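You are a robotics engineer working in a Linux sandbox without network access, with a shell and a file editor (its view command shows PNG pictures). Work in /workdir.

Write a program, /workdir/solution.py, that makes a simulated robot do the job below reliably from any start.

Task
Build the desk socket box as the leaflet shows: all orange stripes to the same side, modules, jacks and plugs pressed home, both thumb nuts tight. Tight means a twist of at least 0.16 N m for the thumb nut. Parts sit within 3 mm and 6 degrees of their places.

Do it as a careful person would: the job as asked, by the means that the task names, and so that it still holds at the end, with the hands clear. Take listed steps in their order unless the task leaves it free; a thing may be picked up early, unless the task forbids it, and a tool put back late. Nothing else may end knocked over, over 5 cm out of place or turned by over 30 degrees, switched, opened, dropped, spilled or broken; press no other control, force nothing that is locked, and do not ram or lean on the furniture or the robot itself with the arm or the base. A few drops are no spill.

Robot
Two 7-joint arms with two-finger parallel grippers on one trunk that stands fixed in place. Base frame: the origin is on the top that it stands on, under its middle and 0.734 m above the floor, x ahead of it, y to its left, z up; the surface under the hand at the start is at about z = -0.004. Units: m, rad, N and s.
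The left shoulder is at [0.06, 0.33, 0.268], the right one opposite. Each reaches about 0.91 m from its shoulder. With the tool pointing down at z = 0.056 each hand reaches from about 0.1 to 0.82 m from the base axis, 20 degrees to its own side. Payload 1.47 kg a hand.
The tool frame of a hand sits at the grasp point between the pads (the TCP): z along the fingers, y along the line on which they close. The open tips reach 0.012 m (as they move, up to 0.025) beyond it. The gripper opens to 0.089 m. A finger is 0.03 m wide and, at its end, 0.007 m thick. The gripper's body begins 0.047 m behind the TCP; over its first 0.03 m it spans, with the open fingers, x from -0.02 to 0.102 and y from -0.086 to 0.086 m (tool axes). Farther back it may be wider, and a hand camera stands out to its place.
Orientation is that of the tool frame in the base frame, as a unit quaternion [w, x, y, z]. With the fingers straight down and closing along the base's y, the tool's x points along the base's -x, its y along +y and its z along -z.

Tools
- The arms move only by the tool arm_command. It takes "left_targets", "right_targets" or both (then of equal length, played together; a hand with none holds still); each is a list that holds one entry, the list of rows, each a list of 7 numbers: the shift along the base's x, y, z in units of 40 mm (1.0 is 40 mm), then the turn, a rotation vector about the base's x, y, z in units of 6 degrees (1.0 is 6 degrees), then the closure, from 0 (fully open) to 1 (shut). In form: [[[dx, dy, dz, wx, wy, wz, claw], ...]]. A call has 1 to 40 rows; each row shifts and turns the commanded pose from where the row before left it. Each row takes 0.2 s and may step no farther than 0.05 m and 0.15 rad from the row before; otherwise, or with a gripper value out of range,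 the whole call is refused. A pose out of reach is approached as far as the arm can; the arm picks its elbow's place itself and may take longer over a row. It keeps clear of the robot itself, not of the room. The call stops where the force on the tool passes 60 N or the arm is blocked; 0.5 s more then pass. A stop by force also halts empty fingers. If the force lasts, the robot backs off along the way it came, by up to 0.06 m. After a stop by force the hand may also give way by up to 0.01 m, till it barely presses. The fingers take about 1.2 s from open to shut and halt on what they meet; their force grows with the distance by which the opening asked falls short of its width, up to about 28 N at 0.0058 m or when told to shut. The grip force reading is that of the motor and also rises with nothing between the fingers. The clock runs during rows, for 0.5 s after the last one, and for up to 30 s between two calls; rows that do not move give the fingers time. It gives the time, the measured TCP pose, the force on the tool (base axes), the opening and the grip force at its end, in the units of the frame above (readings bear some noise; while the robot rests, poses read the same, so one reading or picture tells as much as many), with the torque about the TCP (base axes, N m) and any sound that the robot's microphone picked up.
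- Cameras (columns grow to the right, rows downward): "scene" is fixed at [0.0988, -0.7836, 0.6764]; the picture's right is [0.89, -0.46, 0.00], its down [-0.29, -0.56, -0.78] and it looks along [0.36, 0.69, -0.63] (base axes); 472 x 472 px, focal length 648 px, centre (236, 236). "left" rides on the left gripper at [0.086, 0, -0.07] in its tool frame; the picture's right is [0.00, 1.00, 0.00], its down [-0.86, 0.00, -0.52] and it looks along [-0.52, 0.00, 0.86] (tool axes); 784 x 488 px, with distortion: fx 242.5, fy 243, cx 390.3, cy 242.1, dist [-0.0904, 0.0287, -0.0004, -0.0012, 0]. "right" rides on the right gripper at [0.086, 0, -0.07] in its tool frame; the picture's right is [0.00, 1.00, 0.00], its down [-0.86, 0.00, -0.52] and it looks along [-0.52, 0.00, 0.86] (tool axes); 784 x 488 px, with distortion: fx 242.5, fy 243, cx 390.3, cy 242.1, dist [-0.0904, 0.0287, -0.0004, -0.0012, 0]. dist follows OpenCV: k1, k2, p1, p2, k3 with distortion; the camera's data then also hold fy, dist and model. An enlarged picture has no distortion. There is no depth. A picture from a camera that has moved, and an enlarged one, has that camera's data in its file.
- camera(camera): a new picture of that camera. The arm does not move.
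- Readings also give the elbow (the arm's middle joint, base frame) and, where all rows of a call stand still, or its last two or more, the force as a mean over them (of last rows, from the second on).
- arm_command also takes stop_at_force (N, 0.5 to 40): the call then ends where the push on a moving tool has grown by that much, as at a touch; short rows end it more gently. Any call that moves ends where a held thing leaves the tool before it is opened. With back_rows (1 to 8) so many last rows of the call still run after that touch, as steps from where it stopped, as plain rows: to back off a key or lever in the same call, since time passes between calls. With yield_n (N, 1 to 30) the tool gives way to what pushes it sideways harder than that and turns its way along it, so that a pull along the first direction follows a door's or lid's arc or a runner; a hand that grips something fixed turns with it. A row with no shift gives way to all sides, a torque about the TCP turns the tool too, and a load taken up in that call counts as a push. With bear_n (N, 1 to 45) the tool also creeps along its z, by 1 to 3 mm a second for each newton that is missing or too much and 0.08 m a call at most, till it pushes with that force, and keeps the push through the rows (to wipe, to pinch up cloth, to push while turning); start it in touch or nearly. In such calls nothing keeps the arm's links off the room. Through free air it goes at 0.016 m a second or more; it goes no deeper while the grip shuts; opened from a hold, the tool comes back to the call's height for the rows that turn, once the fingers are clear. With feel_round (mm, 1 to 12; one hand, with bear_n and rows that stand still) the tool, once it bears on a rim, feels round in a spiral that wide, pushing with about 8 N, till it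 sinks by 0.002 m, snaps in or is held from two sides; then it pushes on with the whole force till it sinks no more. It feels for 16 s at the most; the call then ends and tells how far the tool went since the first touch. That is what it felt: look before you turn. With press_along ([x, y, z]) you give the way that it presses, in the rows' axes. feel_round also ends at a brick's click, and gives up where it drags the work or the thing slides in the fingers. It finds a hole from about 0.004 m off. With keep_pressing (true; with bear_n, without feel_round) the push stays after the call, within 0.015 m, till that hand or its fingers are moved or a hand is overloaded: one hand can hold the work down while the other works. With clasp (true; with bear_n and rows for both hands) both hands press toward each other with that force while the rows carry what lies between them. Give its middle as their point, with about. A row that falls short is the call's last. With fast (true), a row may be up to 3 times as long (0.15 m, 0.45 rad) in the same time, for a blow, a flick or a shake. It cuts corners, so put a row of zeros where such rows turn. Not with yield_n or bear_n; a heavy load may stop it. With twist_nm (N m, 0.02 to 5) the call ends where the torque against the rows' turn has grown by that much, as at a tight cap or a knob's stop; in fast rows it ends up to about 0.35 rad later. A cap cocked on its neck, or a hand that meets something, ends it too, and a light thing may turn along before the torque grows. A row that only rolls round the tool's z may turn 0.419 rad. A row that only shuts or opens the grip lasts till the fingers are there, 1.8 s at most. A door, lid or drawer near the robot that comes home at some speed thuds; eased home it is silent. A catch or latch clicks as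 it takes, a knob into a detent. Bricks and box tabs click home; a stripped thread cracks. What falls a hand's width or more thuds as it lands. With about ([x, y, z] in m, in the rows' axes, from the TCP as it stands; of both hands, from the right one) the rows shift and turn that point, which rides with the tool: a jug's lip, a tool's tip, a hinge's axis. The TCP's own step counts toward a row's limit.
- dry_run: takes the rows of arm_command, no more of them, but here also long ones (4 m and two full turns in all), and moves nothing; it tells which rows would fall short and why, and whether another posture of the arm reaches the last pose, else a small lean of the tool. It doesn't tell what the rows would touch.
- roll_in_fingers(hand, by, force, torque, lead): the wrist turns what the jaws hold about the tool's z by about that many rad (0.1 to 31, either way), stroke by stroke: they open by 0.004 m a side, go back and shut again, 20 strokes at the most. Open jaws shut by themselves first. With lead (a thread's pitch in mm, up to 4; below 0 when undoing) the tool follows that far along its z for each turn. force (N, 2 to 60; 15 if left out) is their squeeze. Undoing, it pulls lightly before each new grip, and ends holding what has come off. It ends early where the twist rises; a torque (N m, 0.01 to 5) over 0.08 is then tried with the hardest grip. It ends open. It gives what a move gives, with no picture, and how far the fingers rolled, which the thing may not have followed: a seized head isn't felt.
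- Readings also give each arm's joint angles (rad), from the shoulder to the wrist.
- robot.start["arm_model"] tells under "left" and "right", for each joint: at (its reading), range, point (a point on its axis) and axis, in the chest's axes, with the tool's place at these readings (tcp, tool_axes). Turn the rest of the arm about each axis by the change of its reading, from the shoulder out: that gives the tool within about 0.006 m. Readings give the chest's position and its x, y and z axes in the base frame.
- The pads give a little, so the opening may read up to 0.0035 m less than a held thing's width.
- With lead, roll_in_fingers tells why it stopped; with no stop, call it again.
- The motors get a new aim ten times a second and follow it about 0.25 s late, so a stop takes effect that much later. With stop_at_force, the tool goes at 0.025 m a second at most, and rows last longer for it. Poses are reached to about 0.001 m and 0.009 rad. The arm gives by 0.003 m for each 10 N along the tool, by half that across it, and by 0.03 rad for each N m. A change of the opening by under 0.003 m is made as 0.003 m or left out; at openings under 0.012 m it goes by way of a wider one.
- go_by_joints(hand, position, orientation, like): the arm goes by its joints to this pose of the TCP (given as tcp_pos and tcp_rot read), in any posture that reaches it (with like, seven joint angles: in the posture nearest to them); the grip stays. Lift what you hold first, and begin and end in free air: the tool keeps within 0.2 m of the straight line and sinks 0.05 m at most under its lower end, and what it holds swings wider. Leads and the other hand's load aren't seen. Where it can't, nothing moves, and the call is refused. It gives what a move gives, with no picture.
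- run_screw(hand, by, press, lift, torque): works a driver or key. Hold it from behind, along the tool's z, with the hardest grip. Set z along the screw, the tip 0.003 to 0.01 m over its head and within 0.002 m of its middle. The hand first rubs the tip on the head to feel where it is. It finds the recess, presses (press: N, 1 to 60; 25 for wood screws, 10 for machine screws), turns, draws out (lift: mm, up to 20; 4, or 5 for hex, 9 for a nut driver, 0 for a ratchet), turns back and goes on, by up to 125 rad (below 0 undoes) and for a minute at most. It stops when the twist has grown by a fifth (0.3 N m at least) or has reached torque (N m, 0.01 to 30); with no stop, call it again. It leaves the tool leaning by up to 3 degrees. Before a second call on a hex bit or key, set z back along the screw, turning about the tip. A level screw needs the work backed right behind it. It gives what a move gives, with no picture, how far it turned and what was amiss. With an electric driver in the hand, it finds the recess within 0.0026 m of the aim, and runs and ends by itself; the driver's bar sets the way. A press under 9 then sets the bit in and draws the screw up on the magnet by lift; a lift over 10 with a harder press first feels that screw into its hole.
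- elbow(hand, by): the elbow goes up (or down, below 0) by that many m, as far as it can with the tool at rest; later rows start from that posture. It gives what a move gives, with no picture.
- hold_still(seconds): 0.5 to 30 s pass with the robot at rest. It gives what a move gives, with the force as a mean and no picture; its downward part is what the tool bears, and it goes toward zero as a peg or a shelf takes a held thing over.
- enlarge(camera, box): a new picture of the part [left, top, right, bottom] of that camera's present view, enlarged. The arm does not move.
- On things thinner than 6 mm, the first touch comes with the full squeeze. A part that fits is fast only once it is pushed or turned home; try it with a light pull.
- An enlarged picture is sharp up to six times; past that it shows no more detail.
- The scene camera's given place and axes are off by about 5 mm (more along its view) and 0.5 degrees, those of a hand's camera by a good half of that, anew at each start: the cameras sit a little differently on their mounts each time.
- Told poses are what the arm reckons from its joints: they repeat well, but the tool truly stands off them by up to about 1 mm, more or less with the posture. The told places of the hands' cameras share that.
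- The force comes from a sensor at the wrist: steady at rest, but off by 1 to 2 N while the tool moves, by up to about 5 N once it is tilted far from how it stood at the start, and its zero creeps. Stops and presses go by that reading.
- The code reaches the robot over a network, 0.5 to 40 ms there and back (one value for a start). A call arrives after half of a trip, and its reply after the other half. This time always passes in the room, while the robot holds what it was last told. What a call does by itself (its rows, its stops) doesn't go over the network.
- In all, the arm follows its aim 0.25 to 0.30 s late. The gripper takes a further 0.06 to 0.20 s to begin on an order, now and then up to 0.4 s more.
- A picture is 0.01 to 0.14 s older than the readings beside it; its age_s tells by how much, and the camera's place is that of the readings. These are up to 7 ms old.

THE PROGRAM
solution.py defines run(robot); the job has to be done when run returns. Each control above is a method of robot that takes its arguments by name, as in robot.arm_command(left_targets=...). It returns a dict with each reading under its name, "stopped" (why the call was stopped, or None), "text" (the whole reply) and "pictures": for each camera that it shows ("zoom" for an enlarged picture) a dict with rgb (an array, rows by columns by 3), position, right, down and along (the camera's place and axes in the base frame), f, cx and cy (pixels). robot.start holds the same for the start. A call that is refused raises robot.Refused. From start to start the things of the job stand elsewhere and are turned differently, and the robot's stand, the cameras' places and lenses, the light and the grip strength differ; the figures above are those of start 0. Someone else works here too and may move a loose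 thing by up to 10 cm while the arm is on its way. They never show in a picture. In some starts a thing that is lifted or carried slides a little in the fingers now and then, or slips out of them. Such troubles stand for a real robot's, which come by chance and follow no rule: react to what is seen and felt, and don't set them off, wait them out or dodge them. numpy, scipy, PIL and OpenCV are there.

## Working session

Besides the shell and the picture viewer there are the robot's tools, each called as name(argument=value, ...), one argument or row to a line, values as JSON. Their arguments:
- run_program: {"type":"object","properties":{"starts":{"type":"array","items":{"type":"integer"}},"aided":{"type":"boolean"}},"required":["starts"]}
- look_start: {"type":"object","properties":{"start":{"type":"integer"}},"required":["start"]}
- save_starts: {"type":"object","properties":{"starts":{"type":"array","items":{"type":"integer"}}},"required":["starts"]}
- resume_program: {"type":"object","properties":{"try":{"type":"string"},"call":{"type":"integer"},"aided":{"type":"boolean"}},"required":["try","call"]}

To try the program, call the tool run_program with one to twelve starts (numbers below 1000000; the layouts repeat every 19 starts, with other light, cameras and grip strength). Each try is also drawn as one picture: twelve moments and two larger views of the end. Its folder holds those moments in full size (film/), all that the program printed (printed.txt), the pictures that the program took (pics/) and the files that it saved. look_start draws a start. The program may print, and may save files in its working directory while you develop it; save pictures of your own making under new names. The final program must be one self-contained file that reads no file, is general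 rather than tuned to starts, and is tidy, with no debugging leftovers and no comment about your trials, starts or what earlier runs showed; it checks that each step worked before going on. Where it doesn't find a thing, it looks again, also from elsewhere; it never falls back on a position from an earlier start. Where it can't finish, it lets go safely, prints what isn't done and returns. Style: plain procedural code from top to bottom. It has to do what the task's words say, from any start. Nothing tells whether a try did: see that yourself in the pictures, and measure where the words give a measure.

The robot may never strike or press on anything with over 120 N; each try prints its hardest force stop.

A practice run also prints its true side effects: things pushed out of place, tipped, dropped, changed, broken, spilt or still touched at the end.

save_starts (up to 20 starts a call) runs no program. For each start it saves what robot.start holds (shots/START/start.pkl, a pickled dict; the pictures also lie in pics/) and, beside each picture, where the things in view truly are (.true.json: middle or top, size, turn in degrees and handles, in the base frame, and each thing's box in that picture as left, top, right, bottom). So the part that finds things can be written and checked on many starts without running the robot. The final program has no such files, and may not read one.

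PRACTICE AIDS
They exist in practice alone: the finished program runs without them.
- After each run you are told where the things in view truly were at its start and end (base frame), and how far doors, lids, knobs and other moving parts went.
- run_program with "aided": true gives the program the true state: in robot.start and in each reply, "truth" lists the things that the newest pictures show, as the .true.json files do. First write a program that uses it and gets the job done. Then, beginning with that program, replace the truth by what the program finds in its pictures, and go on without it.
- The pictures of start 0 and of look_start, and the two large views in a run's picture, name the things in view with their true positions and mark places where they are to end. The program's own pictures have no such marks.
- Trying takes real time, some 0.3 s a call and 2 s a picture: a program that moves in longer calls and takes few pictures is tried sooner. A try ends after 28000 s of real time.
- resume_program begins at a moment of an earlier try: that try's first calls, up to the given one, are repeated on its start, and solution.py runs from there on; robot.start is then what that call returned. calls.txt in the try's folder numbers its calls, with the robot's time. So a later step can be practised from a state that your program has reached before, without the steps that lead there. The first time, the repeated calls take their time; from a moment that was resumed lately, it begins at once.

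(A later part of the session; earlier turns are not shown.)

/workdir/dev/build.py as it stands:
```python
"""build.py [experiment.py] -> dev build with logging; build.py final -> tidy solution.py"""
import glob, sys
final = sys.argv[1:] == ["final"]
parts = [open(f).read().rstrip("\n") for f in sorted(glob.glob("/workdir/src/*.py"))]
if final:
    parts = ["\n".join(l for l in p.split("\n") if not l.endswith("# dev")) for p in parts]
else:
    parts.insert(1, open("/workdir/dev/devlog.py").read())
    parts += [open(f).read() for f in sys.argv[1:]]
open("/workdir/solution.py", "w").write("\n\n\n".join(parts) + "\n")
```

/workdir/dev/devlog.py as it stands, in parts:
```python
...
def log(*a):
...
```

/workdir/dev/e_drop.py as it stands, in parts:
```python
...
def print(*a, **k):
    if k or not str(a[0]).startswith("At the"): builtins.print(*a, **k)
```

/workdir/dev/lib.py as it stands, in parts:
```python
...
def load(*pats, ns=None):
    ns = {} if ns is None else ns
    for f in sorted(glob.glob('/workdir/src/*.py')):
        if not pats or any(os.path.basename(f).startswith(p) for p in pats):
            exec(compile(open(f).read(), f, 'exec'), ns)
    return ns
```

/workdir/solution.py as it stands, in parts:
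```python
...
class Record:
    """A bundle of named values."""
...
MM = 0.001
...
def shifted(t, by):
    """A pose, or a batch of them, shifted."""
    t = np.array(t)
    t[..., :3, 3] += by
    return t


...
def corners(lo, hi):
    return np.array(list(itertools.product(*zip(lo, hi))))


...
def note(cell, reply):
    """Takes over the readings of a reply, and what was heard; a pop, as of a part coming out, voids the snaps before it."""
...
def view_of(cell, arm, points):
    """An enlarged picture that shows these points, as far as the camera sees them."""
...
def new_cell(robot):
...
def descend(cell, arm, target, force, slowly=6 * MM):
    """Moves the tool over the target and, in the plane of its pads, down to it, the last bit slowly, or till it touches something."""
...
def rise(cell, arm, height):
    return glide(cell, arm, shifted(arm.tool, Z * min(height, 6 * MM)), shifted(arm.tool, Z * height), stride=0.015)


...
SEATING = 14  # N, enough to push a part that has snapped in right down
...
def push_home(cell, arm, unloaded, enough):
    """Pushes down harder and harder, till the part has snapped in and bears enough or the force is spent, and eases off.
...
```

```bash
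cd /workdir && cat dev/devlog.py && sed -n 60,130p src/25_parts.py
```

```text
import os, pickle, time, traceback
np.set_printoptions(suppress=True, precision=3, linewidth=200)
DEV = dict(n=0, t=0.0, views=[], truth={}, out=None)
def log(*a):
    if DEV["out"] is None: DEV["out"] = open("log.txt", "a", buffering=1)
    if len(a) == 1 and isinstance(a[0], dict):
        r = a[0]; DEV["t"] = r["time"]; DEV["reply"] = r; DEV["n"] += 1
        for t in r.get("truth") or []: DEV["truth"][(t["name"], tuple(t["centre"]))] = t
        skip = ("hardest press", "stops so far", "time", "left_", "right_", "chest", "left joints", "right joints", "truth", "arm_model")
        extra = [l for l in r["text"].split("\n") if l.strip() and not l.startswith(skip)]
        if extra and DEV["n"] > 1: print("%6.1f   >>" % DEV["t"], " | ".join(extra)[:500], file=DEV["out"])
        return
    print("%6.1f" % DEV["t"], *[round(float(v), 4) if isinstance(v, (float, np.floating)) else v for v in a], file=DEV["out"])
def keep(cell, arm, picture, view):
    n = len(DEV["views"]); view["n"] = n
    DEV["views"].append(n)
    meta = dict(hand=arm.hand, t=DEV["t"], width=arm.width, q=arm.q, tool=view["tool"], camera=view["camera"], told=arm.told_camera, desk=cell.desk, in_hand=arm.in_hand if arm.held else None, held=arm.held and arm.held.name, hand_camera=arm.camera,
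                picture={k: v for k, v in picture.items() if k != "rgb"}, things=[(t.name, t.pose) for t in cell.things])
    os.makedirs("z", exist_ok=True); cv2.imwrite("z/%03d.jpg" % (n + 1), np.asarray(picture["rgb"])[..., ::-1], [cv2.IMWRITE_JPEG_QUALITY, 96, cv2.IMWRITE_JPEG_SAMPLING_FACTOR, cv2.IMWRITE_JPEG_SAMPLING_FACTOR_444])
    with open("views.pkl", "ab") as f: pickle.dump(meta, f)
    log("  picture", n + 1, arm.hand)
class Counted:
    """Counts the calls, so that a saved state names the call to resume from."""
    def __init__(s, robot): s.robot = robot; s.start = robot.start; s.Refused = robot.Refused
    def __getattr__(s, name):
        def call(**k):
            r = getattr(s.robot, name)(**k)
            DEV["calls"] = DEV.get("calls", 0) + 1
            return r
        return call
def plain(v, cell):
    if isinstance(v, Record): return ("thing", cell.things.index(v))
    return v
def save_state(cell, tag):
    try: note(cell, cell.robot.hold_still(seconds=0.5))
    except Setback as e: log("SETBACK", e)
    d = dict(desk=cell.desk, things=[{k: plain(v, cell) for k, v in vars(t).items() if k not in ("shape", "kind")} for t in cell.things],
             arms=[{k: plain(v, cell) for k, v in vars(a).items()} for a in cell.arms], calls=DEV.get("calls", 0), t=DEV["t"], dice=cell.dice,
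             extra={k: v for k, v in vars(cell).items() if k not in ("robot", "arms", "things", "parts", "housing", "leaflet", "stand", "dice", "desk")})
    for a in d["arms"]: a["lens"] = dict(a["lens"], rgb=np.zeros(np.shape(a["lens"]["rgb"])[:2] + (0,)))
    os.makedirs("state", exist_ok=True); pickle.dump(d, open("state/%04d.pkl" % d["calls"], "wb")); log("STATE", tag, "call", d["calls"])
def load_state(robot, path):
    d = pickle.load(open(path, "rb")); st = pickle.load(open("/workdir/shots/0/start.pkl", "rb"))
    cell = new_cell(Record(start=st, Refused=robot.Refused)); cell.robot = Counted(robot); cell.desk = d["desk"]; cell.dice = d["dice"]; vars(cell).update(d["extra"])
    for o, v in zip(cell.things + cell.arms, d["things"] + d["arms"]):
        vars(o).update({k: cell.things[x[1]] if isinstance(x, tuple) and x[:1] == ("thing",) else x for k, x in v.items() if k != "margin"})
    DEV["calls"] = d["calls"]; DEV["t"] = d["t"]; DEV["has_home"] = "home" in d["things"][0]
    return cell
def resumed(robot):
    """The saved state that belongs to the moment that this run is resumed from, or None."""
    import glob
    st = robot.start
    if "time" not in st: return load_state(robot, "/workdir/" + open("/workdir/dev/resume.txt").read().strip())
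    if st["time"] < 0.1: return None
    found = []
    for f in sorted(glob.glob("/workdir/runs/*/state/*.pkl"), reverse=True)[:2500]:
        d = pickle.load(open(f, "rb"))
        if abs(d["t"] - st["time"]) < 8.0: found.append((max(np.abs(a["q"] - st[a["hand"] + "_joint angles"]).max() for a in d["arms"]) + 0.02 * abs(d["t"] - st["time"]), f))
    off, f = min(found)
    log("RESUMED", f, off, st["time"]); cell = load_state(robot, f); note(cell, st); return cell
    studs = [block((x - 3, x + 3), 3, (FLOOR, 54), "steel", 3, "grey", 0.4) for x in (-STUD, STUD)]
    return shape_of(8, block(186, 38, (0, FLOOR), "black", weight=0.7), block(148.1, 32.9, (FLOOR, DECK), "steel", 0.4, weight=0.7),
                    marking((0, -28.5), (145.1, 2.5), DECK, "orange", "steel", weight=1.5), *bays, *studs)


def leaflet_shape():
    rules = [edge((x, 0, 12), (x, 0, 265), -Y, X, np.zeros(3), 0, True, 0.5) for x in (-101, 0, 101)]
    return shape_of(20, block(211, (0, 3), (1, 302), "print"), dict(edges=rules))


SHAPES = {
    "housing": housing_shape(),
    "leaflet": leaflet_shape(),
    "stand": shape_of(6, block(95, 25, (0, 27), "wood")),
    "switch module": module_shape("white", block(9, (-9, 16), (32, 34.8), "red", 0.8, "white")),
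    "white socket module": socket_shape("white"),
    "red socket module": socket_shape("red"),
    "charging module": module_shape("black", opening((0, 8), (6.25, 2.55), 32, 1, "hole", "black"), opening((0, -4), (4.3, 1.55), 32, 1, "hole", "black")),
    "data module": outlet_shape("grey"),
    "phone module": outlet_shape("blue"),
    **{paint + " jack": jack_shape(paint) for paint in ("yellow", "green", "purple", "red")},
    "end cap": cap_shape(),
    "thumb nut": nut_shape(),
    "charger": plug_shape("white", 18, 13, 61, 0.1, (4.3, 1.55), "hole"),
    "adaptor": plug_shape("black", 20, 15, 69, 0.4, (4.8, 2), "white"),
    "stick light": light_shape(),
}


def kind(paints, lies, grip, turns, entry, proud, guided):
    """How a part shows and usually lies, the box to hold it by, in how many turns it is the same,
    and how far above its seat it enters, is best let go, and may be let go."""
    return Record(paints=paints, lies=lies, grip=grip, turns=turns, entry=entry * MM, proud=proud * MM, guided=guided * MM, grasps=None)


MODULES = {"switch module": "white", "white socket module": "white", "red socket module": "red",
           "charging module": "black", "data module": "black", "phone module": "blue"}
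JACKS = ("yellow jack", "green jack", "purple jack", "red jack")
KINDS = {
    **{name: kind((paint, "orange", "black"), Z, 1, 1, 24, 6, 15) for name, paint in MODULES.items()},
    **{name: kind(name.split()[:1], X, 1, 2, 15, 6, 10) for name in JACKS},
    "end cap": kind(("black",), Z, 0, 1, 49, -1, 1.5),
    "thumb nut": kind(("yellow",), Z, 0, 12, 9, 5.5, 7.7),
    "charger": kind(("white",), Y, 0, 2, 19, 8, 13),
    "adaptor": kind(("black",), Y, 0, 2, 19, 8, 13),
    "stick light": kind(("green",), Y, 0, 2, 10, 0, 7),
}


def in_bay(bay, x, y, z):
    """A place on a seated module, in the housing's frame."""
    return pose(place=np.array([(bay - 2.5) * PITCH + x, y, DECK - 24 + z]) * MM)


def on_stud(end, z):
    return pose(turn(Z * np.pi * (end < 0)).round(), np.array([end * STUD, 0, z]) * MM)


# the leaflet's steps: what goes where, in the frame of the housing, whose stripe is at -y like those of the modules
STEPS = [
    [(name, in_bay(bay, 0, 0, 0)) for bay, name in enumerate(MODULES)],
    [(name, in_bay(4 + i // 2, 21 * (i % 2) - 10.5, 2, 17)) for i, name in enumerate(JACKS)],
    [("end cap", on_stud(end, FLOOR)) for end in (-1, 1)],
    [("thumb nut", on_stud(end, FLOOR + 40)) for end in (-1, 1)],
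    [("charger", in_bay(1, 0, 2, 13)), ("adaptor", in_bay(2, 0, 2, 13)), ("stick light", in_bay(3, 0, 8, 22))],
]


def new_thing(name, margin):
    return Record(name=name, shape=SHAPES[name], kind=KINDS.get(name), pose=None, rating=0.0, margin=margin, seated=False, home=False, seat=None,
                  last_seen=None, glimpsed=None, setbacks=0)
```

```bash
cd /workdir && cp solution.py final_056.py && cat > dev/e_press.py <<'EOF'
def run(robot):
    st = pickle.load(open("/workdir/shots/0/start.pkl", "rb"))
    cell = new_cell(Record(start=st, Refused=robot.Refused)); cell.robot = robot
    note(cell, robot.start)
    arm = min(cell.arms, key=lambda a: a.tool[2, 3]); arm.opening = 0.028
    tool = shifted(arm.tool, -Z * 44 * MM)
    log(arm.hand, tool, arm.q, arm.width)
    unloaded = arm.force
    for pushes in range(4):
        descend(cell, arm, shifted(tool, -Z * 6 * MM), 4, 0.016)
        log("press touch", (arm.tool[:3, 3] - tool[:3, 3]) / MM, arm.force - unloaded, arm.width / MM, cell.heard)
        view_of(cell, arm, tool[:3, 3] + corners((-0.04, -0.04, -0.04), (0.04, 0.04, 0)))
        if pushes == 3: break
        push_home(cell, arm, unloaded, SEATING * (pushes + 1))
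    rise(cell, arm, 0.03)
EOF
python3 dev/build.py dev/e_press.py
```

```text
(no output)
```

resume_program(
  try="056_start167",
  call=86,
)

```text
start 167: the program ran to its end; ended at 213 s after 31 calls; force stops 0; side effects: none; picture: runs/057_start167/film.png
truly, at the start (base frame, m): socket housing middle [0.354, -0.03, 0.021], turned 102.0 degrees; end cap middle [0.362, -0.341, 0.014], turned -162.0 degrees; end cap middle [0.554, -0.332, 0.014], turned 18.0 degrees; switch module middle [0.429, 0.494, 0.012], turned 172.0 degrees; socket module middle [0.359, 0.293, 0.01], turned -157.0 degrees; socket module middle [0.441, 0.0, 0.01], turned 119.0 degrees; charging module middle [0.445, 0.111, 0.01], turned -66.0 degrees; data module middle [0.541, 0.286, 0.01], turned 59.0 degrees; phone module middle [0.227, 0.327, 0.01], turned 86.0 degrees; network jack middle [0.359, 0.221, 0.003], turned 30.0 degrees; network jack middle [0.153, 0.195, 0.003], turned 101.0 degrees; network jack middle [0.492, -0.064, 0.003], turned 46.0 degrees; network jack middle [0.481, 0.223, 0.003], turned 139.0 degrees; tablet charger middle [0.199, -0.309, 0.007], turned -19.0 degrees; power adaptor middle [0.261, -0.514, 0.009], turned 25.0 degrees; stick light middle [0.489, -0.381, 0.033], turned -83.0 degrees
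truly, at the end (base frame, m): socket housing middle [0.355, -0.026, 0.021], turned 102.0 degrees; end cap middle [0.362, -0.341, 0.014], turned -162.0 degrees; end cap middle [0.554, -0.332, 0.014], turned 18.0 degrees; switch module middle [0.38, -0.143, 0.034], turned 102.0 degrees; socket module middle [0.359, 0.293, 0.01], turned -157.0 degrees; socket module middle [0.441, 0.0, 0.01], turned 119.0 degrees; charging module middle [0.445, 0.111, 0.01], turned -66.0 degrees; data module middle [0.541, 0.286, 0.01], turned 59.0 degrees; phone module middle [0.227, 0.327, 0.01], turned 86.0 degrees; network jack middle [0.359, 0.221, 0.003], turned 30.0 degrees; network jack middle [0.153, 0.195, 0.003], turned 101.0 degrees; network jack middle [0.492, -0.064, 0.003], turned 46.0 degrees; network jack middle [0.481, 0.223, 0.003], turned 139.0 degrees; tablet charger middle [0.199, -0.309, 0.007], turned -19.0 degrees; power adaptor middle [0.261, -0.514, 0.009], turned 25.0 degrees; stick light middle [0.489, -0.381, 0.033], turned -83.0 degrees
```

```bash
cd /workdir && cp final_056.py solution.py && cut -c1-200 runs/057_start167/log.txt && dev/V 057_start167 2 0.7 1 2 3 4
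```

```text
 170.4 left [[-0.975 -0.221  0.002  0.381]
 [-0.221  0.975 -0.002 -0.147]
 [-0.002 -0.002 -1.     0.072]
 [ 0.     0.     0.     1.   ]] [ 0.92   0.464  0.066  1.752 -0.038  0.923 -1.916] 0.0279
 173.6   >> stopped in row 14 (left hand): the force on the tool changed by as much as was asked; the commanded pose now lies on the row's line, as far along as the tool got
 173.6 press touch [ 0.3 -0.2  3.6] [0.  0.2 0.5] 27.9 
 173.6   picture 1 left
 175.0 pressed [ 0.  -0.1  0. ] [-0.3  0.8  5.8] 27.9 [0. 0. 0.] 0.0
 176.4 pressed [-0.1 -0.2 -0.1] [-1.2  1.7 13.1] 28.6 [-0.503  0.846 -4.5  ] 0.9829
 177.8 pressed [-0.1  0.  -0.2] [-1.9  2.8 18.5] 28.9 [-1.157  2.092 -9.   ] 2.3813
 179.1 pressed [-0.2  0.3 -0.3] [-1.2  3.  23.5] 28.9 [ -2.16    3.888 -13.5  ] 4.4314
 181.1 pressed [-0.5  1.7 -2.7] [-2.6  4.2 27.4] 39.4 [ -3.513   6.034 -18.   ] 6.9673
 183.4 pressed [-0.6  2.2 -2.9] [-2.6  4.6 32.5] 40.1 [ -4.417   7.981 -22.5  ] 9.0858
 185.3 pressed [ -1.5   3.4 -16.1] [ 2.2 -2.7 17.7] 52.4 [ -5.72    9.127 -27.   ] 10.7648
 186.9 pressed [ -2.7   4.4 -26.2] [-1.8  5.6 15.6] 68.0 [ -6.923   9.973 -31.5  ] 12.1392
 190.5   >> stopped in row 4 (left hand): the held thing left the tool; the commanded pose is now the measured one
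 190.5 press touch [ 0.8 -0.6 -6.3] [-0.4  0.8  1.6] 63.9 
 190.5   picture 2 left
 191.9 pressed [ 0.   0.5 -2.2] [ 0.6 -0.5  4.1] 65.3 [0. 0. 0.] 0.0
 193.3 pressed [ 0.4 -1.3 -4.2] [ 1.4 -2.3  6.2] 66.0 [-0.704  1.146 -4.5  ] 1.3434
 194.7 pressed [-0.5 -1.1 -8.3] [ 1.3 -3.4  5.5] 66.3 [-0.907  1.142 -9.   ] 1.454
 196.0 pressed [ -0.8  -1.  -13.7] [ 0.3 -3.2  4.7] 68.7 [ -1.111   2.038 -13.5  ] 2.3104
 197.4 pressed [  0.2  -1.3 -18.4] [ 0.4 -2.7  4.3] 72.4 [ -0.464   2.184 -18.   ] 2.0697
 199.9 press touch [-0.3 -0.1 -5.9] [-0.7  1.3  0.8] 69.7 
 199.9   picture 3 left
 201.3 pressed [-0.7  1.5 -5.1] [-0.5  1.6  1.3] 69.7 [0. 0. 0.] 0.0
 202.6 pressed [-0.3 -0.1 -6.4] [-0.2  1.   4.6] 70.0 [-0.853  1.397 -4.5  ] 1.6346
 204.0 pressed [-0.3 -0.9 -7.4] [ 0.1 -1.1  7.7] 70.7 [-0.905  1.443 -9.   ] 1.7027
 205.3 pressed [ 0.2 -2.5 -9. ] [ 0.2 -3.3 11.1] 72.1 [ -1.208   2.79  -13.5  ] 2.9886
 207.7 pressed [ -0.6  -0.4 -13.6] [ 0.1 -4.2  9.9] 76.2 [ -1.361   3.886 -18.   ] 3.9834
 209.2 pressed [ -0.4  -0.2 -19.2] [ 1.4 -2.  10.3] 80.2 [ -1.964   5.483 -22.5  ] 5.6443
 210.6   >> stopped in row 3 (left hand): the held thing left the tool; the commanded pose is now the measured one
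 212.2 press touch [ 0.1  0.2 -5.9] [0.1 0.2 0.1] 76.8 
 212.2   picture 4 left
```

View /workdir/v/a.png

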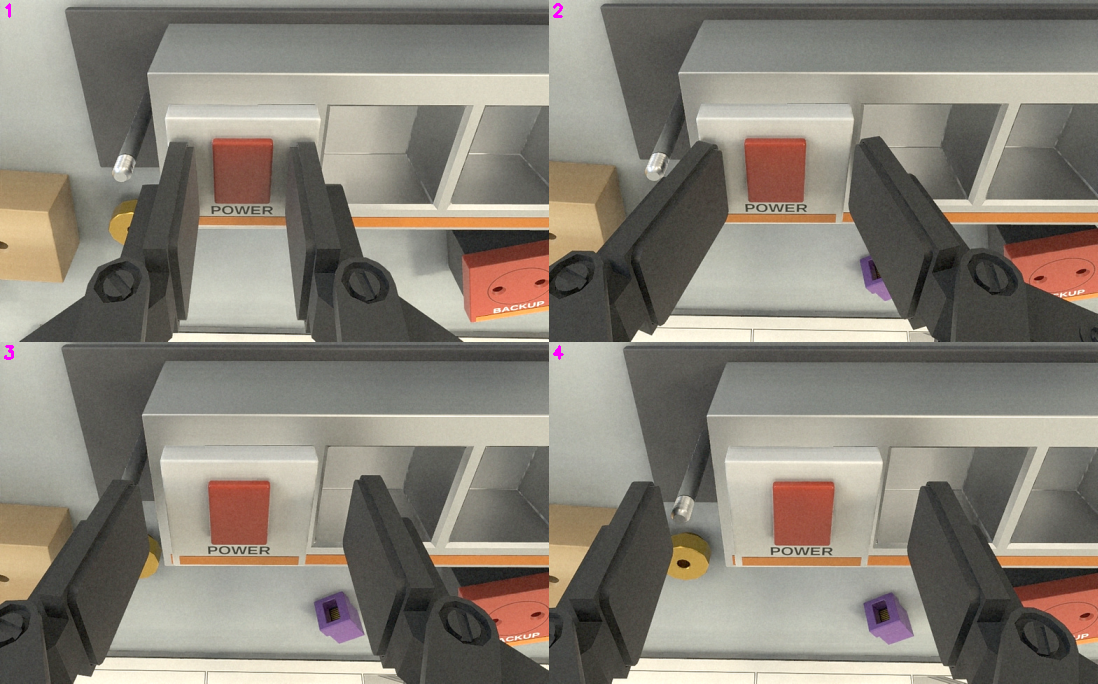

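```bash
cd /workdir && python3 - <<'EOF'
import glob,re,numpy as np
for f in sorted(glob.glob('runs/0[345]*_start*/log.txt')):
    if f.split('/')[1][:3] not in ('043','046','050','055'): continue
    L=open(f).read().split('\n'); cur=None; out=[]
    for l in L:
        if '=====' in l: cur=l.split('=====')[1].strip()
        if cur=='switch module':
            if 'press touch' in l:
                v=re.findall(r'\[([^\]]*)\]',l); out.append('T%.1f'%float(v[0].split()[2]))
            elif ' pressed ' in l:
                v=re.findall(r'\[([^\]]*)\]',l); w=float(re.findall(r'\] ([\d.]+) \[',l)[0]); out.append('%.0fN/%.0f'%(float(v[1].split()[2]),w))
            elif 'snap' in l: out.append('SNAP')
    print(f.split('/')[1][:3],f.split('/')[1][9:],' '.join(out))
EOF
```

```text
043 82 T2.1 7N/28 13N/28 18N/29 SNAP 22N/30 T0.9
043 83 T2.4 9N/28 17N/29 SNAP 26N/29 T1.1
043 84 T1.9 8N/28 SNAP 17N/28 T0.9
043 85 T1.6 9N/28 19N/29 25N/29 SNAP 30N/30 T0.6
043 86 T2.0 10N/28 SNAP 18N/28 T1.1
043 87 T2.5 10N/28 SNAP 18N/28 T1.3
043 88 SNAP T1.6 6N/28 19N/29 T0.7
043 89 T1.9 9N/28 20N/28 27N/29 34N/30 SNAP 41N/28 T0.9
043 91 T2.1 6N/28 SNAP 11N/28 17N/29 T1.1
043 92 T1.9 9N/28 18N/28 26N/29 32N/30 SNAP 40N/28 T0.8
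043 93 T2.0 9N/28 SNAP 18N/28 T1.0
043 94 T1.8 8N/28 16N/28 22N/29 29N/29 SNAP 29N/45 T0.7
046 111 T1.9 9N/28 SNAP 17N/28 T0.6
046 112 T1.9 SNAP 7N/28 19N/29 T0.8
046 113 T1.5 8N/28 14N/28 SNAP 22N/29 T0.3
046 114 T2.0 6N/28 SNAP 11N/28 16N/28 T0.7
046 115 T1.9 9N/28 19N/28 SNAP 23N/29 T0.9
046 116 T1.4 8N/28 SNAP 13N/28 23N/29 T-0.1
046 117 SNAP T0.8
046 118 T1.8 9N/28 SNAP 17N/29 T0.8
046 119 T1.6 8N/28 18N/28 25N/29 SNAP 31N/30 T0.3
046 120 T2.0 6N/28 12N/28 19N/29 23N/29 29N/30 36N/30 SNAP 41N/31 T1.1
046 121 T1.9 8N/28 SNAP 17N/28 T0.6
046 129 T2.1 6N/28 12N/28 18N/29 SNAP 23N/29 T1.0
050 132 SNAP T1.4 5N/28 14N/28 T0.4
050 136 T1.9 10N/28 SNAP 17N/28 T0.5
050 143 T2.1 10N/28 21N/29 SNAP 26N/29 T1.0
050 144 T2.4 11N/28 SNAP 19N/28 T1.3
050 145 T2.0 10N/28 19N/29 SNAP 26N/29 T0.8
050 146 T1.9 8N/28 19N/29 27N/29 34N/30 SNAP 42N/32 T0.8
050 147 T1.9 9N/29 19N/29 26N/30 34N/30 SNAP 43N/29 T0.8
050 148 T2.1 6N/28 12N/28 19N/28 24N/29 29N/30 SNAP 36N/30 T0.7
050 149 T2.0 8N/28 16N/29 SNAP 24N/29 T0.7
050 150 T2.2 8N/28 21N/29 26N/29 SNAP 33N/30 T1.3
050 151 T1.5 8N/28 14N/29 SNAP 20N/29 T0.4
050 152 T1.6 6N/28 13N/28 17N/29 22N/29 30N/30 34N/30 39N/30 SNAP 44N/29 T0.4
055 154 T1.5 8N/28 18N/28 24N/29 SNAP 30N/26 T0.5
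055 155 T1.7 9N/28 17N/28 24N/25 SNAP 33N/23 T0.6
055 160 T2.0 8N/28 SNAP 17N/28 T1.2
055 164 T1.9 10N/28 20N/29 SNAP 26N/25 T0.5
```

```bash
cd /workdir && cat > dev/e_peek.py <<'EOF'
def run(robot):
    st = pickle.load(open("/workdir/shots/0/start.pkl", "rb"))
    cell = new_cell(Record(start=st, Refused=robot.Refused)); cell.robot = robot
    note(cell, robot.start)
    log(robot.start["text"])
    arm = min(cell.arms, key=lambda a: a.tool[2, 3])
    view_of(cell, arm, arm.tool[:3, 3] + corners((-0.04, -0.04, -0.04), (0.04, 0.04, 0)))
EOF
python3 dev/build.py dev/e_peek.py
```

```text
(no output)
```

resume_program(
  try="056_start167",
  call=98,
)

```text
start 167: the program ran to its end; ended at 189 s after 1 calls; force stops 0; side effects: none; picture: runs/058_start167/film.png
truly, at the start (base frame, m): socket housing middle [0.354, -0.03, 0.021], turned 102.0 degrees; end cap middle [0.362, -0.341, 0.014], turned -162.0 degrees; end cap middle [0.554, -0.332, 0.014], turned 18.0 degrees; switch module middle [0.429, 0.494, 0.012], turned 172.0 degrees; socket module middle [0.359, 0.293, 0.01], turned -157.0 degrees; socket module middle [0.441, 0.0, 0.01], turned 119.0 degrees; charging module middle [0.445, 0.111, 0.01], turned -66.0 degrees; data module middle [0.541, 0.286, 0.01], turned 59.0 degrees; phone module middle [0.227, 0.327, 0.01], turned 86.0 degrees; network jack middle [0.359, 0.221, 0.003], turned 30.0 degrees; network jack middle [0.153, 0.195, 0.003], turned 101.0 degrees; network jack middle [0.492, -0.064, 0.003], turned 46.0 degrees; network jack middle [0.481, 0.223, 0.003], turned 139.0 degrees; tablet charger middle [0.199, -0.309, 0.007], turned -19.0 degrees; power adaptor middle [0.261, -0.514, 0.009], turned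 25.0 degrees; stick light middle [0.489, -0.381, 0.033], turned -83.0 degrees
truly, at the end (base frame, m): socket housing middle [0.356, -0.03, 0.021], turned 102.0 degrees; end cap middle [0.362, -0.341, 0.014], turned -162.0 degrees; end cap middle [0.554, -0.332, 0.014], turned 18.0 degrees; switch module middle [0.381, -0.147, 0.034], turned 102.0 degrees; socket module middle [0.359, 0.293, 0.01], turned -157.0 degrees; socket module middle [0.441, 0.0, 0.01], turned 119.0 degrees; charging module middle [0.445, 0.111, 0.01], turned -66.0 degrees; data module middle [0.541, 0.286, 0.01], turned 59.0 degrees; phone module middle [0.227, 0.327, 0.01], turned 86.0 degrees; network jack middle [0.359, 0.221, 0.003], turned 30.0 degrees; network jack middle [0.153, 0.195, 0.003], turned 101.0 degrees; network jack middle [0.492, -0.064, 0.003], turned 46.0 degrees; network jack middle [0.481, 0.223, 0.003], turned 139.0 degrees; tablet charger middle [0.199, -0.309, 0.007], turned -19.0 degrees; power adaptor middle [0.261, -0.514, 0.009], turned 25.0 degrees; stick light middle [0.489, -0.381, 0.033], turned -83.0 degrees
```

```bash
cd /workdir && cp final_056.py solution.py; grep -vE "^right|chest|joints" runs/058_start167/log.txt | cut -c1-200
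```

```text
 189.2 time: 189.2
left_tcp_pos: [0.3826, -0.1483, 0.0794]
left_tcp_rot: [-0.002, -0.106, 0.994, -0.001]
left_force: [-0.6, -0.2, -0.1]
left_moment: [0.02, -0.09, 0.0]
left_gripper_width: 0.0279
left_grip_force: 0.0
left_joint angles: [0.895, 0.529, 0.093, 1.766, -0.058, 0.848, -1.915]
left_elbow: [0.177, 0.176, 0.495]
 189.2   picture 1 left
```

```bash
cd /workdir && python3 -c "
import cv2,numpy as np
a=cv2.imread('runs/057_start167/z/001.jpg');b=cv2.imread('runs/058_start167/z/001.jpg')
cv2.imwrite('v/a.png',np.hstack([a,b]))"
```

```text
(no output)
```

View /workdir/v/a.png

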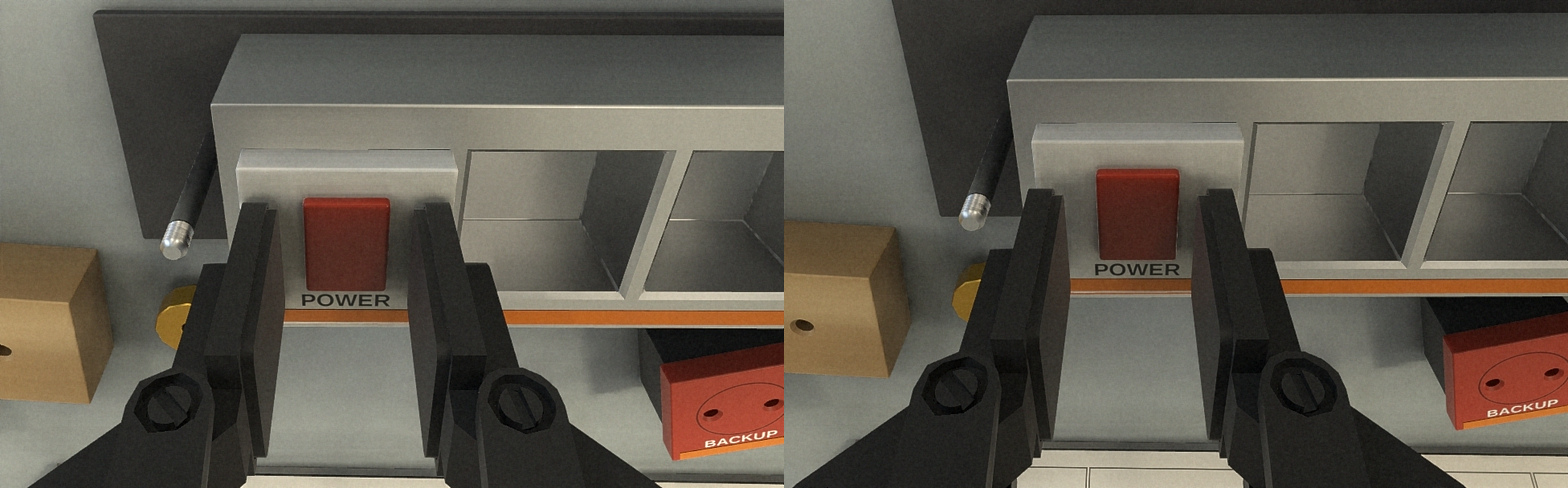

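```bash
cd /workdir && python3 dev/build.py dev/e_peek.py
```

```text
(no output)
```

resume_program(
  try="056_start167",
  call=104,
)

```text
start 167: the program ran to its end; ended at 198 s after 1 calls; force stops 0; side effects: box switch is still touched; picture: runs/059_start167/film.png
truly, at the start (base frame, m): socket housing middle [0.354, -0.03, 0.021], turned 102.0 degrees; end cap middle [0.362, -0.341, 0.014], turned -162.0 degrees; end cap middle [0.554, -0.332, 0.014], turned 18.0 degrees; switch module middle [0.429, 0.494, 0.012], turned 172.0 degrees; socket module middle [0.359, 0.293, 0.01], turned -157.0 degrees; socket module middle [0.441, 0.0, 0.01], turned 119.0 degrees; charging module middle [0.445, 0.111, 0.01], turned -66.0 degrees; data module middle [0.541, 0.286, 0.01], turned 59.0 degrees; phone module middle [0.227, 0.327, 0.01], turned 86.0 degrees; network jack middle [0.359, 0.221, 0.003], turned 30.0 degrees; network jack middle [0.153, 0.195, 0.003], turned 101.0 degrees; network jack middle [0.492, -0.064, 0.003], turned 46.0 degrees; network jack middle [0.481, 0.223, 0.003], turned 139.0 degrees; tablet charger middle [0.199, -0.309, 0.007], turned -19.0 degrees; power adaptor middle [0.261, -0.514, 0.009], turned 25.0 degrees; stick light middle [0.489, -0.381, 0.033], turned -83.0 degrees
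truly, at the end (base frame, m): socket housing middle [0.356, -0.03, 0.021], turned 102.0 degrees; end cap middle [0.362, -0.341, 0.014], turned -162.0 degrees; end cap middle [0.554, -0.332, 0.014], turned 18.0 degrees; switch module middle [0.381, -0.147, 0.034], turned 102.0 degrees; socket module middle [0.359, 0.293, 0.01], turned -157.0 degrees; socket module middle [0.441, 0.0, 0.01], turned 119.0 degrees; charging module middle [0.445, 0.111, 0.01], turned -66.0 degrees; data module middle [0.541, 0.286, 0.01], turned 59.0 degrees; phone module middle [0.227, 0.327, 0.01], turned 86.0 degrees; network jack middle [0.359, 0.221, 0.003], turned 30.0 degrees; network jack middle [0.153, 0.195, 0.003], turned 101.0 degrees; network jack middle [0.492, -0.064, 0.003], turned 46.0 degrees; network jack middle [0.481, 0.223, 0.003], turned 139.0 degrees; tablet charger middle [0.199, -0.309, 0.007], turned -19.0 degrees; power adaptor middle [0.261, -0.514, 0.009], turned 25.0 degrees; stick light middle [0.489, -0.381, 0.033], turned -83.0 degrees
```

resume_program(
  try="056_start167",
  call=97,
)

```text
start 167: the program ran to its end; ended at 188 s after 1 calls; force stops 0; side effects: box switch is still touched; picture: runs/060_start167/film.png
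truly, at the start (base frame, m): socket housing middle [0.354, -0.03, 0.021], turned 102.0 degrees; end cap middle [0.362, -0.341, 0.014], turned -162.0 degrees; end cap middle [0.554, -0.332, 0.014], turned 18.0 degrees; switch module middle [0.429, 0.494, 0.012], turned 172.0 degrees; socket module middle [0.359, 0.293, 0.01], turned -157.0 degrees; socket module middle [0.441, 0.0, 0.01], turned 119.0 degrees; charging module middle [0.445, 0.111, 0.01], turned -66.0 degrees; data module middle [0.541, 0.286, 0.01], turned 59.0 degrees; phone module middle [0.227, 0.327, 0.01], turned 86.0 degrees; network jack middle [0.359, 0.221, 0.003], turned 30.0 degrees; network jack middle [0.153, 0.195, 0.003], turned 101.0 degrees; network jack middle [0.492, -0.064, 0.003], turned 46.0 degrees; network jack middle [0.481, 0.223, 0.003], turned 139.0 degrees; tablet charger middle [0.199, -0.309, 0.007], turned -19.0 degrees; power adaptor middle [0.261, -0.514, 0.009], turned 25.0 degrees; stick light middle [0.489, -0.381, 0.033], turned -83.0 degrees
truly, at the end (base frame, m): socket housing middle [0.356, -0.03, 0.021], turned 102.0 degrees; end cap middle [0.362, -0.341, 0.014], turned -162.0 degrees; end cap middle [0.554, -0.332, 0.014], turned 18.0 degrees; switch module middle [0.381, -0.147, 0.034], turned 102.0 degrees; socket module middle [0.359, 0.293, 0.01], turned -157.0 degrees; socket module middle [0.441, 0.0, 0.01], turned 119.0 degrees; charging module middle [0.445, 0.111, 0.01], turned -66.0 degrees; data module middle [0.541, 0.286, 0.01], turned 59.0 degrees; phone module middle [0.227, 0.327, 0.01], turned 86.0 degrees; network jack middle [0.359, 0.221, 0.003], turned 30.0 degrees; network jack middle [0.153, 0.195, 0.003], turned 101.0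 degrees; network jack middle [0.492, -0.064, 0.003], turned 46.0 degrees; network jack middle [0.481, 0.223, 0.003], turned 139.0 degrees; tablet charger middle [0.199, -0.309, 0.007], turned -19.0 degrees; power adaptor middle [0.261, -0.514, 0.009], turned 25.0 degrees; stick light middle [0.489, -0.381, 0.033], turned -83.0 degrees
```

resume_program(
  try="056_start167",
  call=107,
)

```text
start 167: the program ran to its end; ended at 203 s after 1 calls; force stops 0; side effects: box switch is still touched; picture: runs/061_start167/film.png
truly, at the start (base frame, m): socket housing middle [0.354, -0.03, 0.021], turned 102.0 degrees; end cap middle [0.362, -0.341, 0.014], turned -162.0 degrees; end cap middle [0.554, -0.332, 0.014], turned 18.0 degrees; switch module middle [0.429, 0.494, 0.012], turned 172.0 degrees; socket module middle [0.359, 0.293, 0.01], turned -157.0 degrees; socket module middle [0.441, 0.0, 0.01], turned 119.0 degrees; charging module middle [0.445, 0.111, 0.01], turned -66.0 degrees; data module middle [0.541, 0.286, 0.01], turned 59.0 degrees; phone module middle [0.227, 0.327, 0.01], turned 86.0 degrees; network jack middle [0.359, 0.221, 0.003], turned 30.0 degrees; network jack middle [0.153, 0.195, 0.003], turned 101.0 degrees; network jack middle [0.492, -0.064, 0.003], turned 46.0 degrees; network jack middle [0.481, 0.223, 0.003], turned 139.0 degrees; tablet charger middle [0.199, -0.309, 0.007], turned -19.0 degrees; power adaptor middle [0.261, -0.514, 0.009], turned 25.0 degrees; stick light middle [0.489, -0.381, 0.033], turned -83.0 degrees
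truly, at the end (base frame, m): socket housing middle [0.355, -0.029, 0.021], turned 102.0 degrees; end cap middle [0.362, -0.341, 0.014], turned -162.0 degrees; end cap middle [0.554, -0.332, 0.014], turned 18.0 degrees; switch module middle [0.38, -0.147, 0.034], turned 102.0 degrees; socket module middle [0.359, 0.293, 0.01], turned -157.0 degrees; socket module middle [0.441, 0.0, 0.01], turned 119.0 degrees; charging module middle [0.445, 0.111, 0.01], turned -66.0 degrees; data module middle [0.541, 0.286, 0.01], turned 59.0 degrees; phone module middle [0.227, 0.327, 0.01], turned 86.0 degrees; network jack middle [0.359, 0.221, 0.003], turned 30.0 degrees; network jack middle [0.153, 0.195, 0.003], turned 101.0 degrees; network jack middle [0.492, -0.064, 0.003], turned 46.0 degrees; network jack middle [0.481, 0.223, 0.003], turned 139.0 degrees; tablet charger middle [0.199, -0.309, 0.007], turned -19.0 degrees; power adaptor middle [0.261, -0.514, 0.009], turned 25.0 degrees; stick light middle [0.489, -0.381, 0.033], turned -83.0 degrees
```

```bash
cd /workdir && cp final_056.py solution.py; for r in 060 059 061; do grep -vE "^right|chest|joints|elbow|joint ang|moment" runs/${r}_start167/log.txt | cut -c1-200; done
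```

```text
 187.7 time: 187.7
left_tcp_pos: [0.3821, -0.1469, 0.0748]
left_tcp_rot: [0.003, -0.106, 0.994, -0.008]
left_force: [-2.4, 3.6, 30.9]
left_gripper_width: 0.0296
left_grip_force: 4.5
 187.7   picture 1 left
 197.6 time: 197.6
left_tcp_pos: [0.3814, -0.1461, 0.0748]
left_tcp_rot: [0.005, -0.111, 0.994, -0.008]
left_force: [-2.2, 3.6, 30.5]
left_gripper_width: 0.0299
left_grip_force: 5.5
 197.6   picture 1 left
 203.2 time: 203.2
left_tcp_pos: [0.3795, -0.1429, 0.0546]
left_tcp_rot: [0.006, -0.112, 0.994, -0.015]
left_force: [3.0, -3.5, 16.8]
left_gripper_width: 0.0585
left_grip_force: 12.9
 203.2   picture 1 left
```

```bash
cd /workdir; cat src/55_look.py | sed -n 1,134p; cat dev/data.py
```

```text
# ---------------------------------------------------------------- the hand cameras

def enlarged(cell, arm, box):
    picture = cell.robot.enlarge(camera=arm.hand, box=[int(round(v)) for v in box])["pictures"]["zoom"]
    tool = camera_pose(picture) @ inverse(arm.told_camera)
    view = make_view(picture, tool @ arm.camera)
    view.update(arm=arm, tool=tool, width=arm.width)
    keep(cell, arm, picture, view)  # dev
    return view


def view_of(cell, arm, points):
    """An enlarged picture that shows these points, as far as the camera sees them."""
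    lens = arm.lens
    seen = apply(inverse(arm.tool @ arm.camera), points)
    seen[:, 2] = np.maximum(seen[:, 2], 0.5 * np.linalg.norm(seen[:, :2], axis=1))
    matrix = np.array([[lens["f"], 0, lens["cx"]], [0, lens["fy"], lens["cy"]], [0, 0, 1]], float)
    pixels = cv2.projectPoints(seen, np.zeros(3), np.zeros(3), matrix, np.array(lens["dist"], float))[0][:, 0]
    size = np.array(lens["rgb"].shape[1::-1])
    lo, hi = np.clip([pixels.min(0), pixels.max(0)], 0, size)
    half = size / 2 * np.clip(((hi - lo) / size).max(), 1 / 6, 0.75)
    middle = np.clip((lo + hi) / 2, half, size - half)
    return enlarged(cell, arm, [*(middle - half), *(middle + half)])


def finger_shape(opening):
    """The edges of the finger tips that a hand's own camera sees."""
    tip, dark, edges = tip_of(opening) / MM, contrast("black", "desk"), []
    for s in (-1, 1):
        y = s * opening / 2 / MM
        edges += [edge((-11, y - 0.1 * s, tip - 1.2), (11, y - 0.1 * s, tip - 1.2), -s * Y, Z, dark, 0, True),
                  edge((-14.1, y - 0.1 * s, tip - 4), (-14.1, y - 0.1 * s, tip - 34), -s * Y, -X, dark, 0, True),
                  edge((16, y + 7 * s, tip - 5), (16, y + 7 * s, tip - 18), X, s * Y, dark, 0, True),
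                  edge((15.1, y + 2.6 * s, tip - 1), (15.1, y + 6.2 * s, tip - 1), X, Z, dark, 0, True, 3)]
    return dict(edges=edge_table(edges), boxes=np.zeros((0, 2, 3)), spacing=2 * MM)


def calibrate(cell, arm):
    """Finds how the camera truly sits on the hand, from pictures of the fingers."""
    views, shapes = [], []
    for opening in (0.027, 0.058, 0.085):
        set_opening(cell, arm, opening)
        shapes.append(finger_shape(arm.width))
        tips = box_at((0, 0, tip_of(arm.width) - 0.017), (0.022, arm.width / 2 + 0.013, 0.023))
        views.append(view_of(cell, arm, apply(arm.tool, corners(*tips))))
        views[-1]["camera"] = arm.told_camera
    t, origin = np.eye(4), np.zeros(3)
    for span in ((5, 5, 5, 0, 0, 0), (2, 2, 2, 10, 10, 10)):
        t, _ = search_pose(views[1], shapes[1], t, origin, np.array(span) * MM, 2 * MM, 4000)
    t, share = polish_pose(views, shapes, t, origin, np.array([4, 4, 4, 8, 8, 8]) * MM, np.eye(4), 2 * MM, np.array([1, 0.7, 0.5, 0.3, 0.2]) * MM)
    log("calibrated", arm.hand, t[:3, 3] / MM, turn_between(np.eye(4), t) / DEG, share)  # dev
    if share < 0.7:
        travel(cell, arm, cell.dice.choice(parking_spots(arm)))
        raise Setback("can't make out the %s fingers" % arm.hand)
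    arm.camera = inverse(t) @ arm.told_camera


def new_cell(robot):
    start = robot.start
    cell = Record(robot=robot, arms=[new_arm(start, hand) for hand in ("left", "right")], desk=-0.004, heard="", reserved=[],
                  dice=np.random.default_rng(0), housing=new_thing("housing", 0.3 * MM),
                  leaflet=new_thing("leaflet", 9 * MM), stand=new_thing("stand", 2 * MM))
    cell.parts = [new_thing(name, 2.5 * MM) for step in STEPS for name, _ in step]
    cell.things = [cell.housing, cell.leaflet, cell.stand, *cell.parts]
    note(cell, start)
    for arm in cell.arms:
        arm.lens = start["pictures"][arm.hand]
        arm.camera = arm.told_camera = inverse(arm.tool) @ camera_pose(arm.lens)
    return cell


def strain(slack, gap):
    """What it costs to come near a joint's limit or an obstacle; without end beyond them."""
    cost = 3 * np.clip(1 - slack / 0.45, 0, None) ** 2 + 3 * np.clip(1 - gap / (8 * MM), 0, None) ** 2
    return np.where((slack > 0.06) & (gap > 0), cost, np.inf)


def misgiving(arm, tools):
    """What it costs to try poses like those at which the arm has failed; the very same are ruled out."""
    apart = [np.linalg.norm(tools[:, :2, 3] - t[:2, 3], axis=1) / 0.06 + np.linalg.norm(tools[:, :3, :3] - t[:3, :3], axis=(1, 2)) / 0.4
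             for t in arm.failed]
    return sum(np.where(distance < 0.4, np.inf, 4 * np.exp(-distance ** 2)) for distance in apart)


def forget_failures(cell):
    for arm in cell.arms:
        arm.failed.clear()


def effort(arm, q):
    return 0.15 * np.abs(q - arm.q).max(-1)


def vantages(cell, middle, distance, arms):
    """Arms and tool poses for a look at a point from above, the best first."""
    yaws, slants = np.arange(0, 360, 20) * DEG, np.array([(0, 13), (0, 30), (-25, 25), (-40, 30)]) * DEG
    axes = np.array([turn(Z * yaw) @ DOWN @ turn(Y * lean) for yaw in yaws for lean, _ in slants])
    lean, off = np.tile(slants, (len(yaws), 1)).T
    eyes = middle - distance * (np.cos(off)[:, None] * axes[:, :, 2] - np.sin(off)[:, None] * axes[:, :, 0])
    found = []
    for arm in arms:
        boxes = obstacles(cell) + parked_solids(other_of(cell, arm))
        tools = np.array([pose(r, eye - r @ arm.camera[:3, 3]) for r, eye in zip(axes, eyes)])
        q, slack = joints_for(arm, tools)
        gap = np.minimum(hand_gaps(tools, arm.width, boxes, 0.05), arm_gaps(arm, q, boxes)) - 0.03
        cost = strain(slack, gap) + effort(arm, q) + misgiving(arm, tools) + off - lean
        found += [(c, arm, tool) for c, tool in zip(cost, tools) if np.isfinite(c)]
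    return [(arm, tool) for _, arm, tool in sorted(found, key=lambda f: f[0])]


def park(cell, arm):
    """Takes an arm out of the other's way."""
    spots = parking_spots(arm)
    if np.linalg.norm(arm.tool[:3, 3] - spots[0, :3, 3]) > 0.02:
        q, slack = joints_for(arm, spots)
        travel(cell, arm, spots[np.argmin(strain(slack, 1) + effort(arm, q))])


def reach(cell, arm, target, opening=None):
    park(cell, other_of(cell, arm))
    travel(cell, arm, target, opening)


def go_and_look(cell, middle, distance):
    """Takes a camera over a point, by chance in one of the better ways, and gives its arm."""
    choices = vantages(cell, middle, distance, [arm for arm in cell.arms if not arm.held])[:6]
    for i in np.argsort(np.arange(len(choices)) + 6 * cell.dice.random(len(choices)))[:3]:
        try:
            reach(cell, *choices[i])
            return choices[i][0]
        except Setback as setback:
            log(setback)  # dev
            continue
    raise Setback("found no place to look from")
import sys; sys.path.insert(0,'/workdir/dev')
import lib, pickle, time, glob, os; lib.load(ns=globals())
np.set_printoptions(suppress=True,precision=3,linewidth=200)
def log(*a): pass
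def metas(run):
    out=[]
    with open(run+'/views.pkl','rb') as f:
        while True:
            try: out.append(pickle.load(f))
            except EOFError: return out
def get_view(run,n,M=None):
    m=(M or metas(run))[n-1]; v=make_view(dict(m['picture'],rgb=cv2.imread('%s/z/%03d.jpg'%(run,n))[...,::-1]),m['camera'])
    v.update(tool=m['tool'],meta=m); set_screens(v,[(m['tool'],b) for b in hand_screens(m['width'])]); return v
def image(v,gain=None):
    im=v['levels'][0][...,::-1]; return np.clip(im*(gain or 125/np.median(im)),0,255).astype(np.uint8).copy()
def draw(view,shape,t,im=None,col=(0,255,0),r=3):
    if im is None: im=image(view)
    for p in edge_samples(view,shape,t,t[:3,3],shape['spacing']/2)['pixels']: cv2.circle(im,tuple(np.rint(p*4).astype(int)),r,col,-1,cv2.LINE_AA,2)
    return im
def sheet(ims,n,k=1,out='/workdir/v/a.png'):
    ims=[cv2.resize(i,None,fx=k,fy=k,interpolation=cv2.INTER_AREA) for i in ims]
    while len(ims)%n: ims.append(ims[0]*0)
    cv2.imwrite(out,np.vstack([np.hstack(ims[i:i+n]) for i in range(0,len(ims),n)]))
def offline_cell(start):
    st=pickle.load(open(f'/workdir/shots/{start%19}/start.pkl','rb')); c=new_cell(Record(start=st))
    for a in c.arms: a.q=np.array([-1.08,-0.474,0,2.284,0,1.332,0]); a.tool=tools_at(a,a.q[None])[0]
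    return c
def attach(c,v):
    m=v['meta']; a=[a for a in c.arms if a.hand==m['hand']][0]
    for o in c.arms: o.q=np.array([-1.08,-0.474,0,2.284,0,1.332,0]); o.tool=tools_at(o,o.q[None])[0]
    a.q=m['q']; a.tool=m['tool']; a.width=m['width']; v.update(arm=a,width=m['width']); return v
def state(path):
    """offline cell from a saved state"""
    d=pickle.load(open(path,'rb')); c=offline_cell(0); c.desk=d['desk']; c.dice=d['dice']; vars(c).update(d['extra'])
    for o,v in zip(c.things+c.arms,d['things']+d['arms']):
        vars(o).update({k:c.things[x[1]] if isinstance(x,tuple) and x[:1]==('thing',) else x for k,x in v.items() if k != 'margin'})
    return c
def state_at(run,t):
    fs=sorted(glob.glob('/workdir/runs/%s/state/*.pkl'%run)); ts=[pickle.load(open(f,'rb'))['t'] for f in fs]
    return state(fs[int(np.argmin(np.abs(np.array(ts)-t)))])
```

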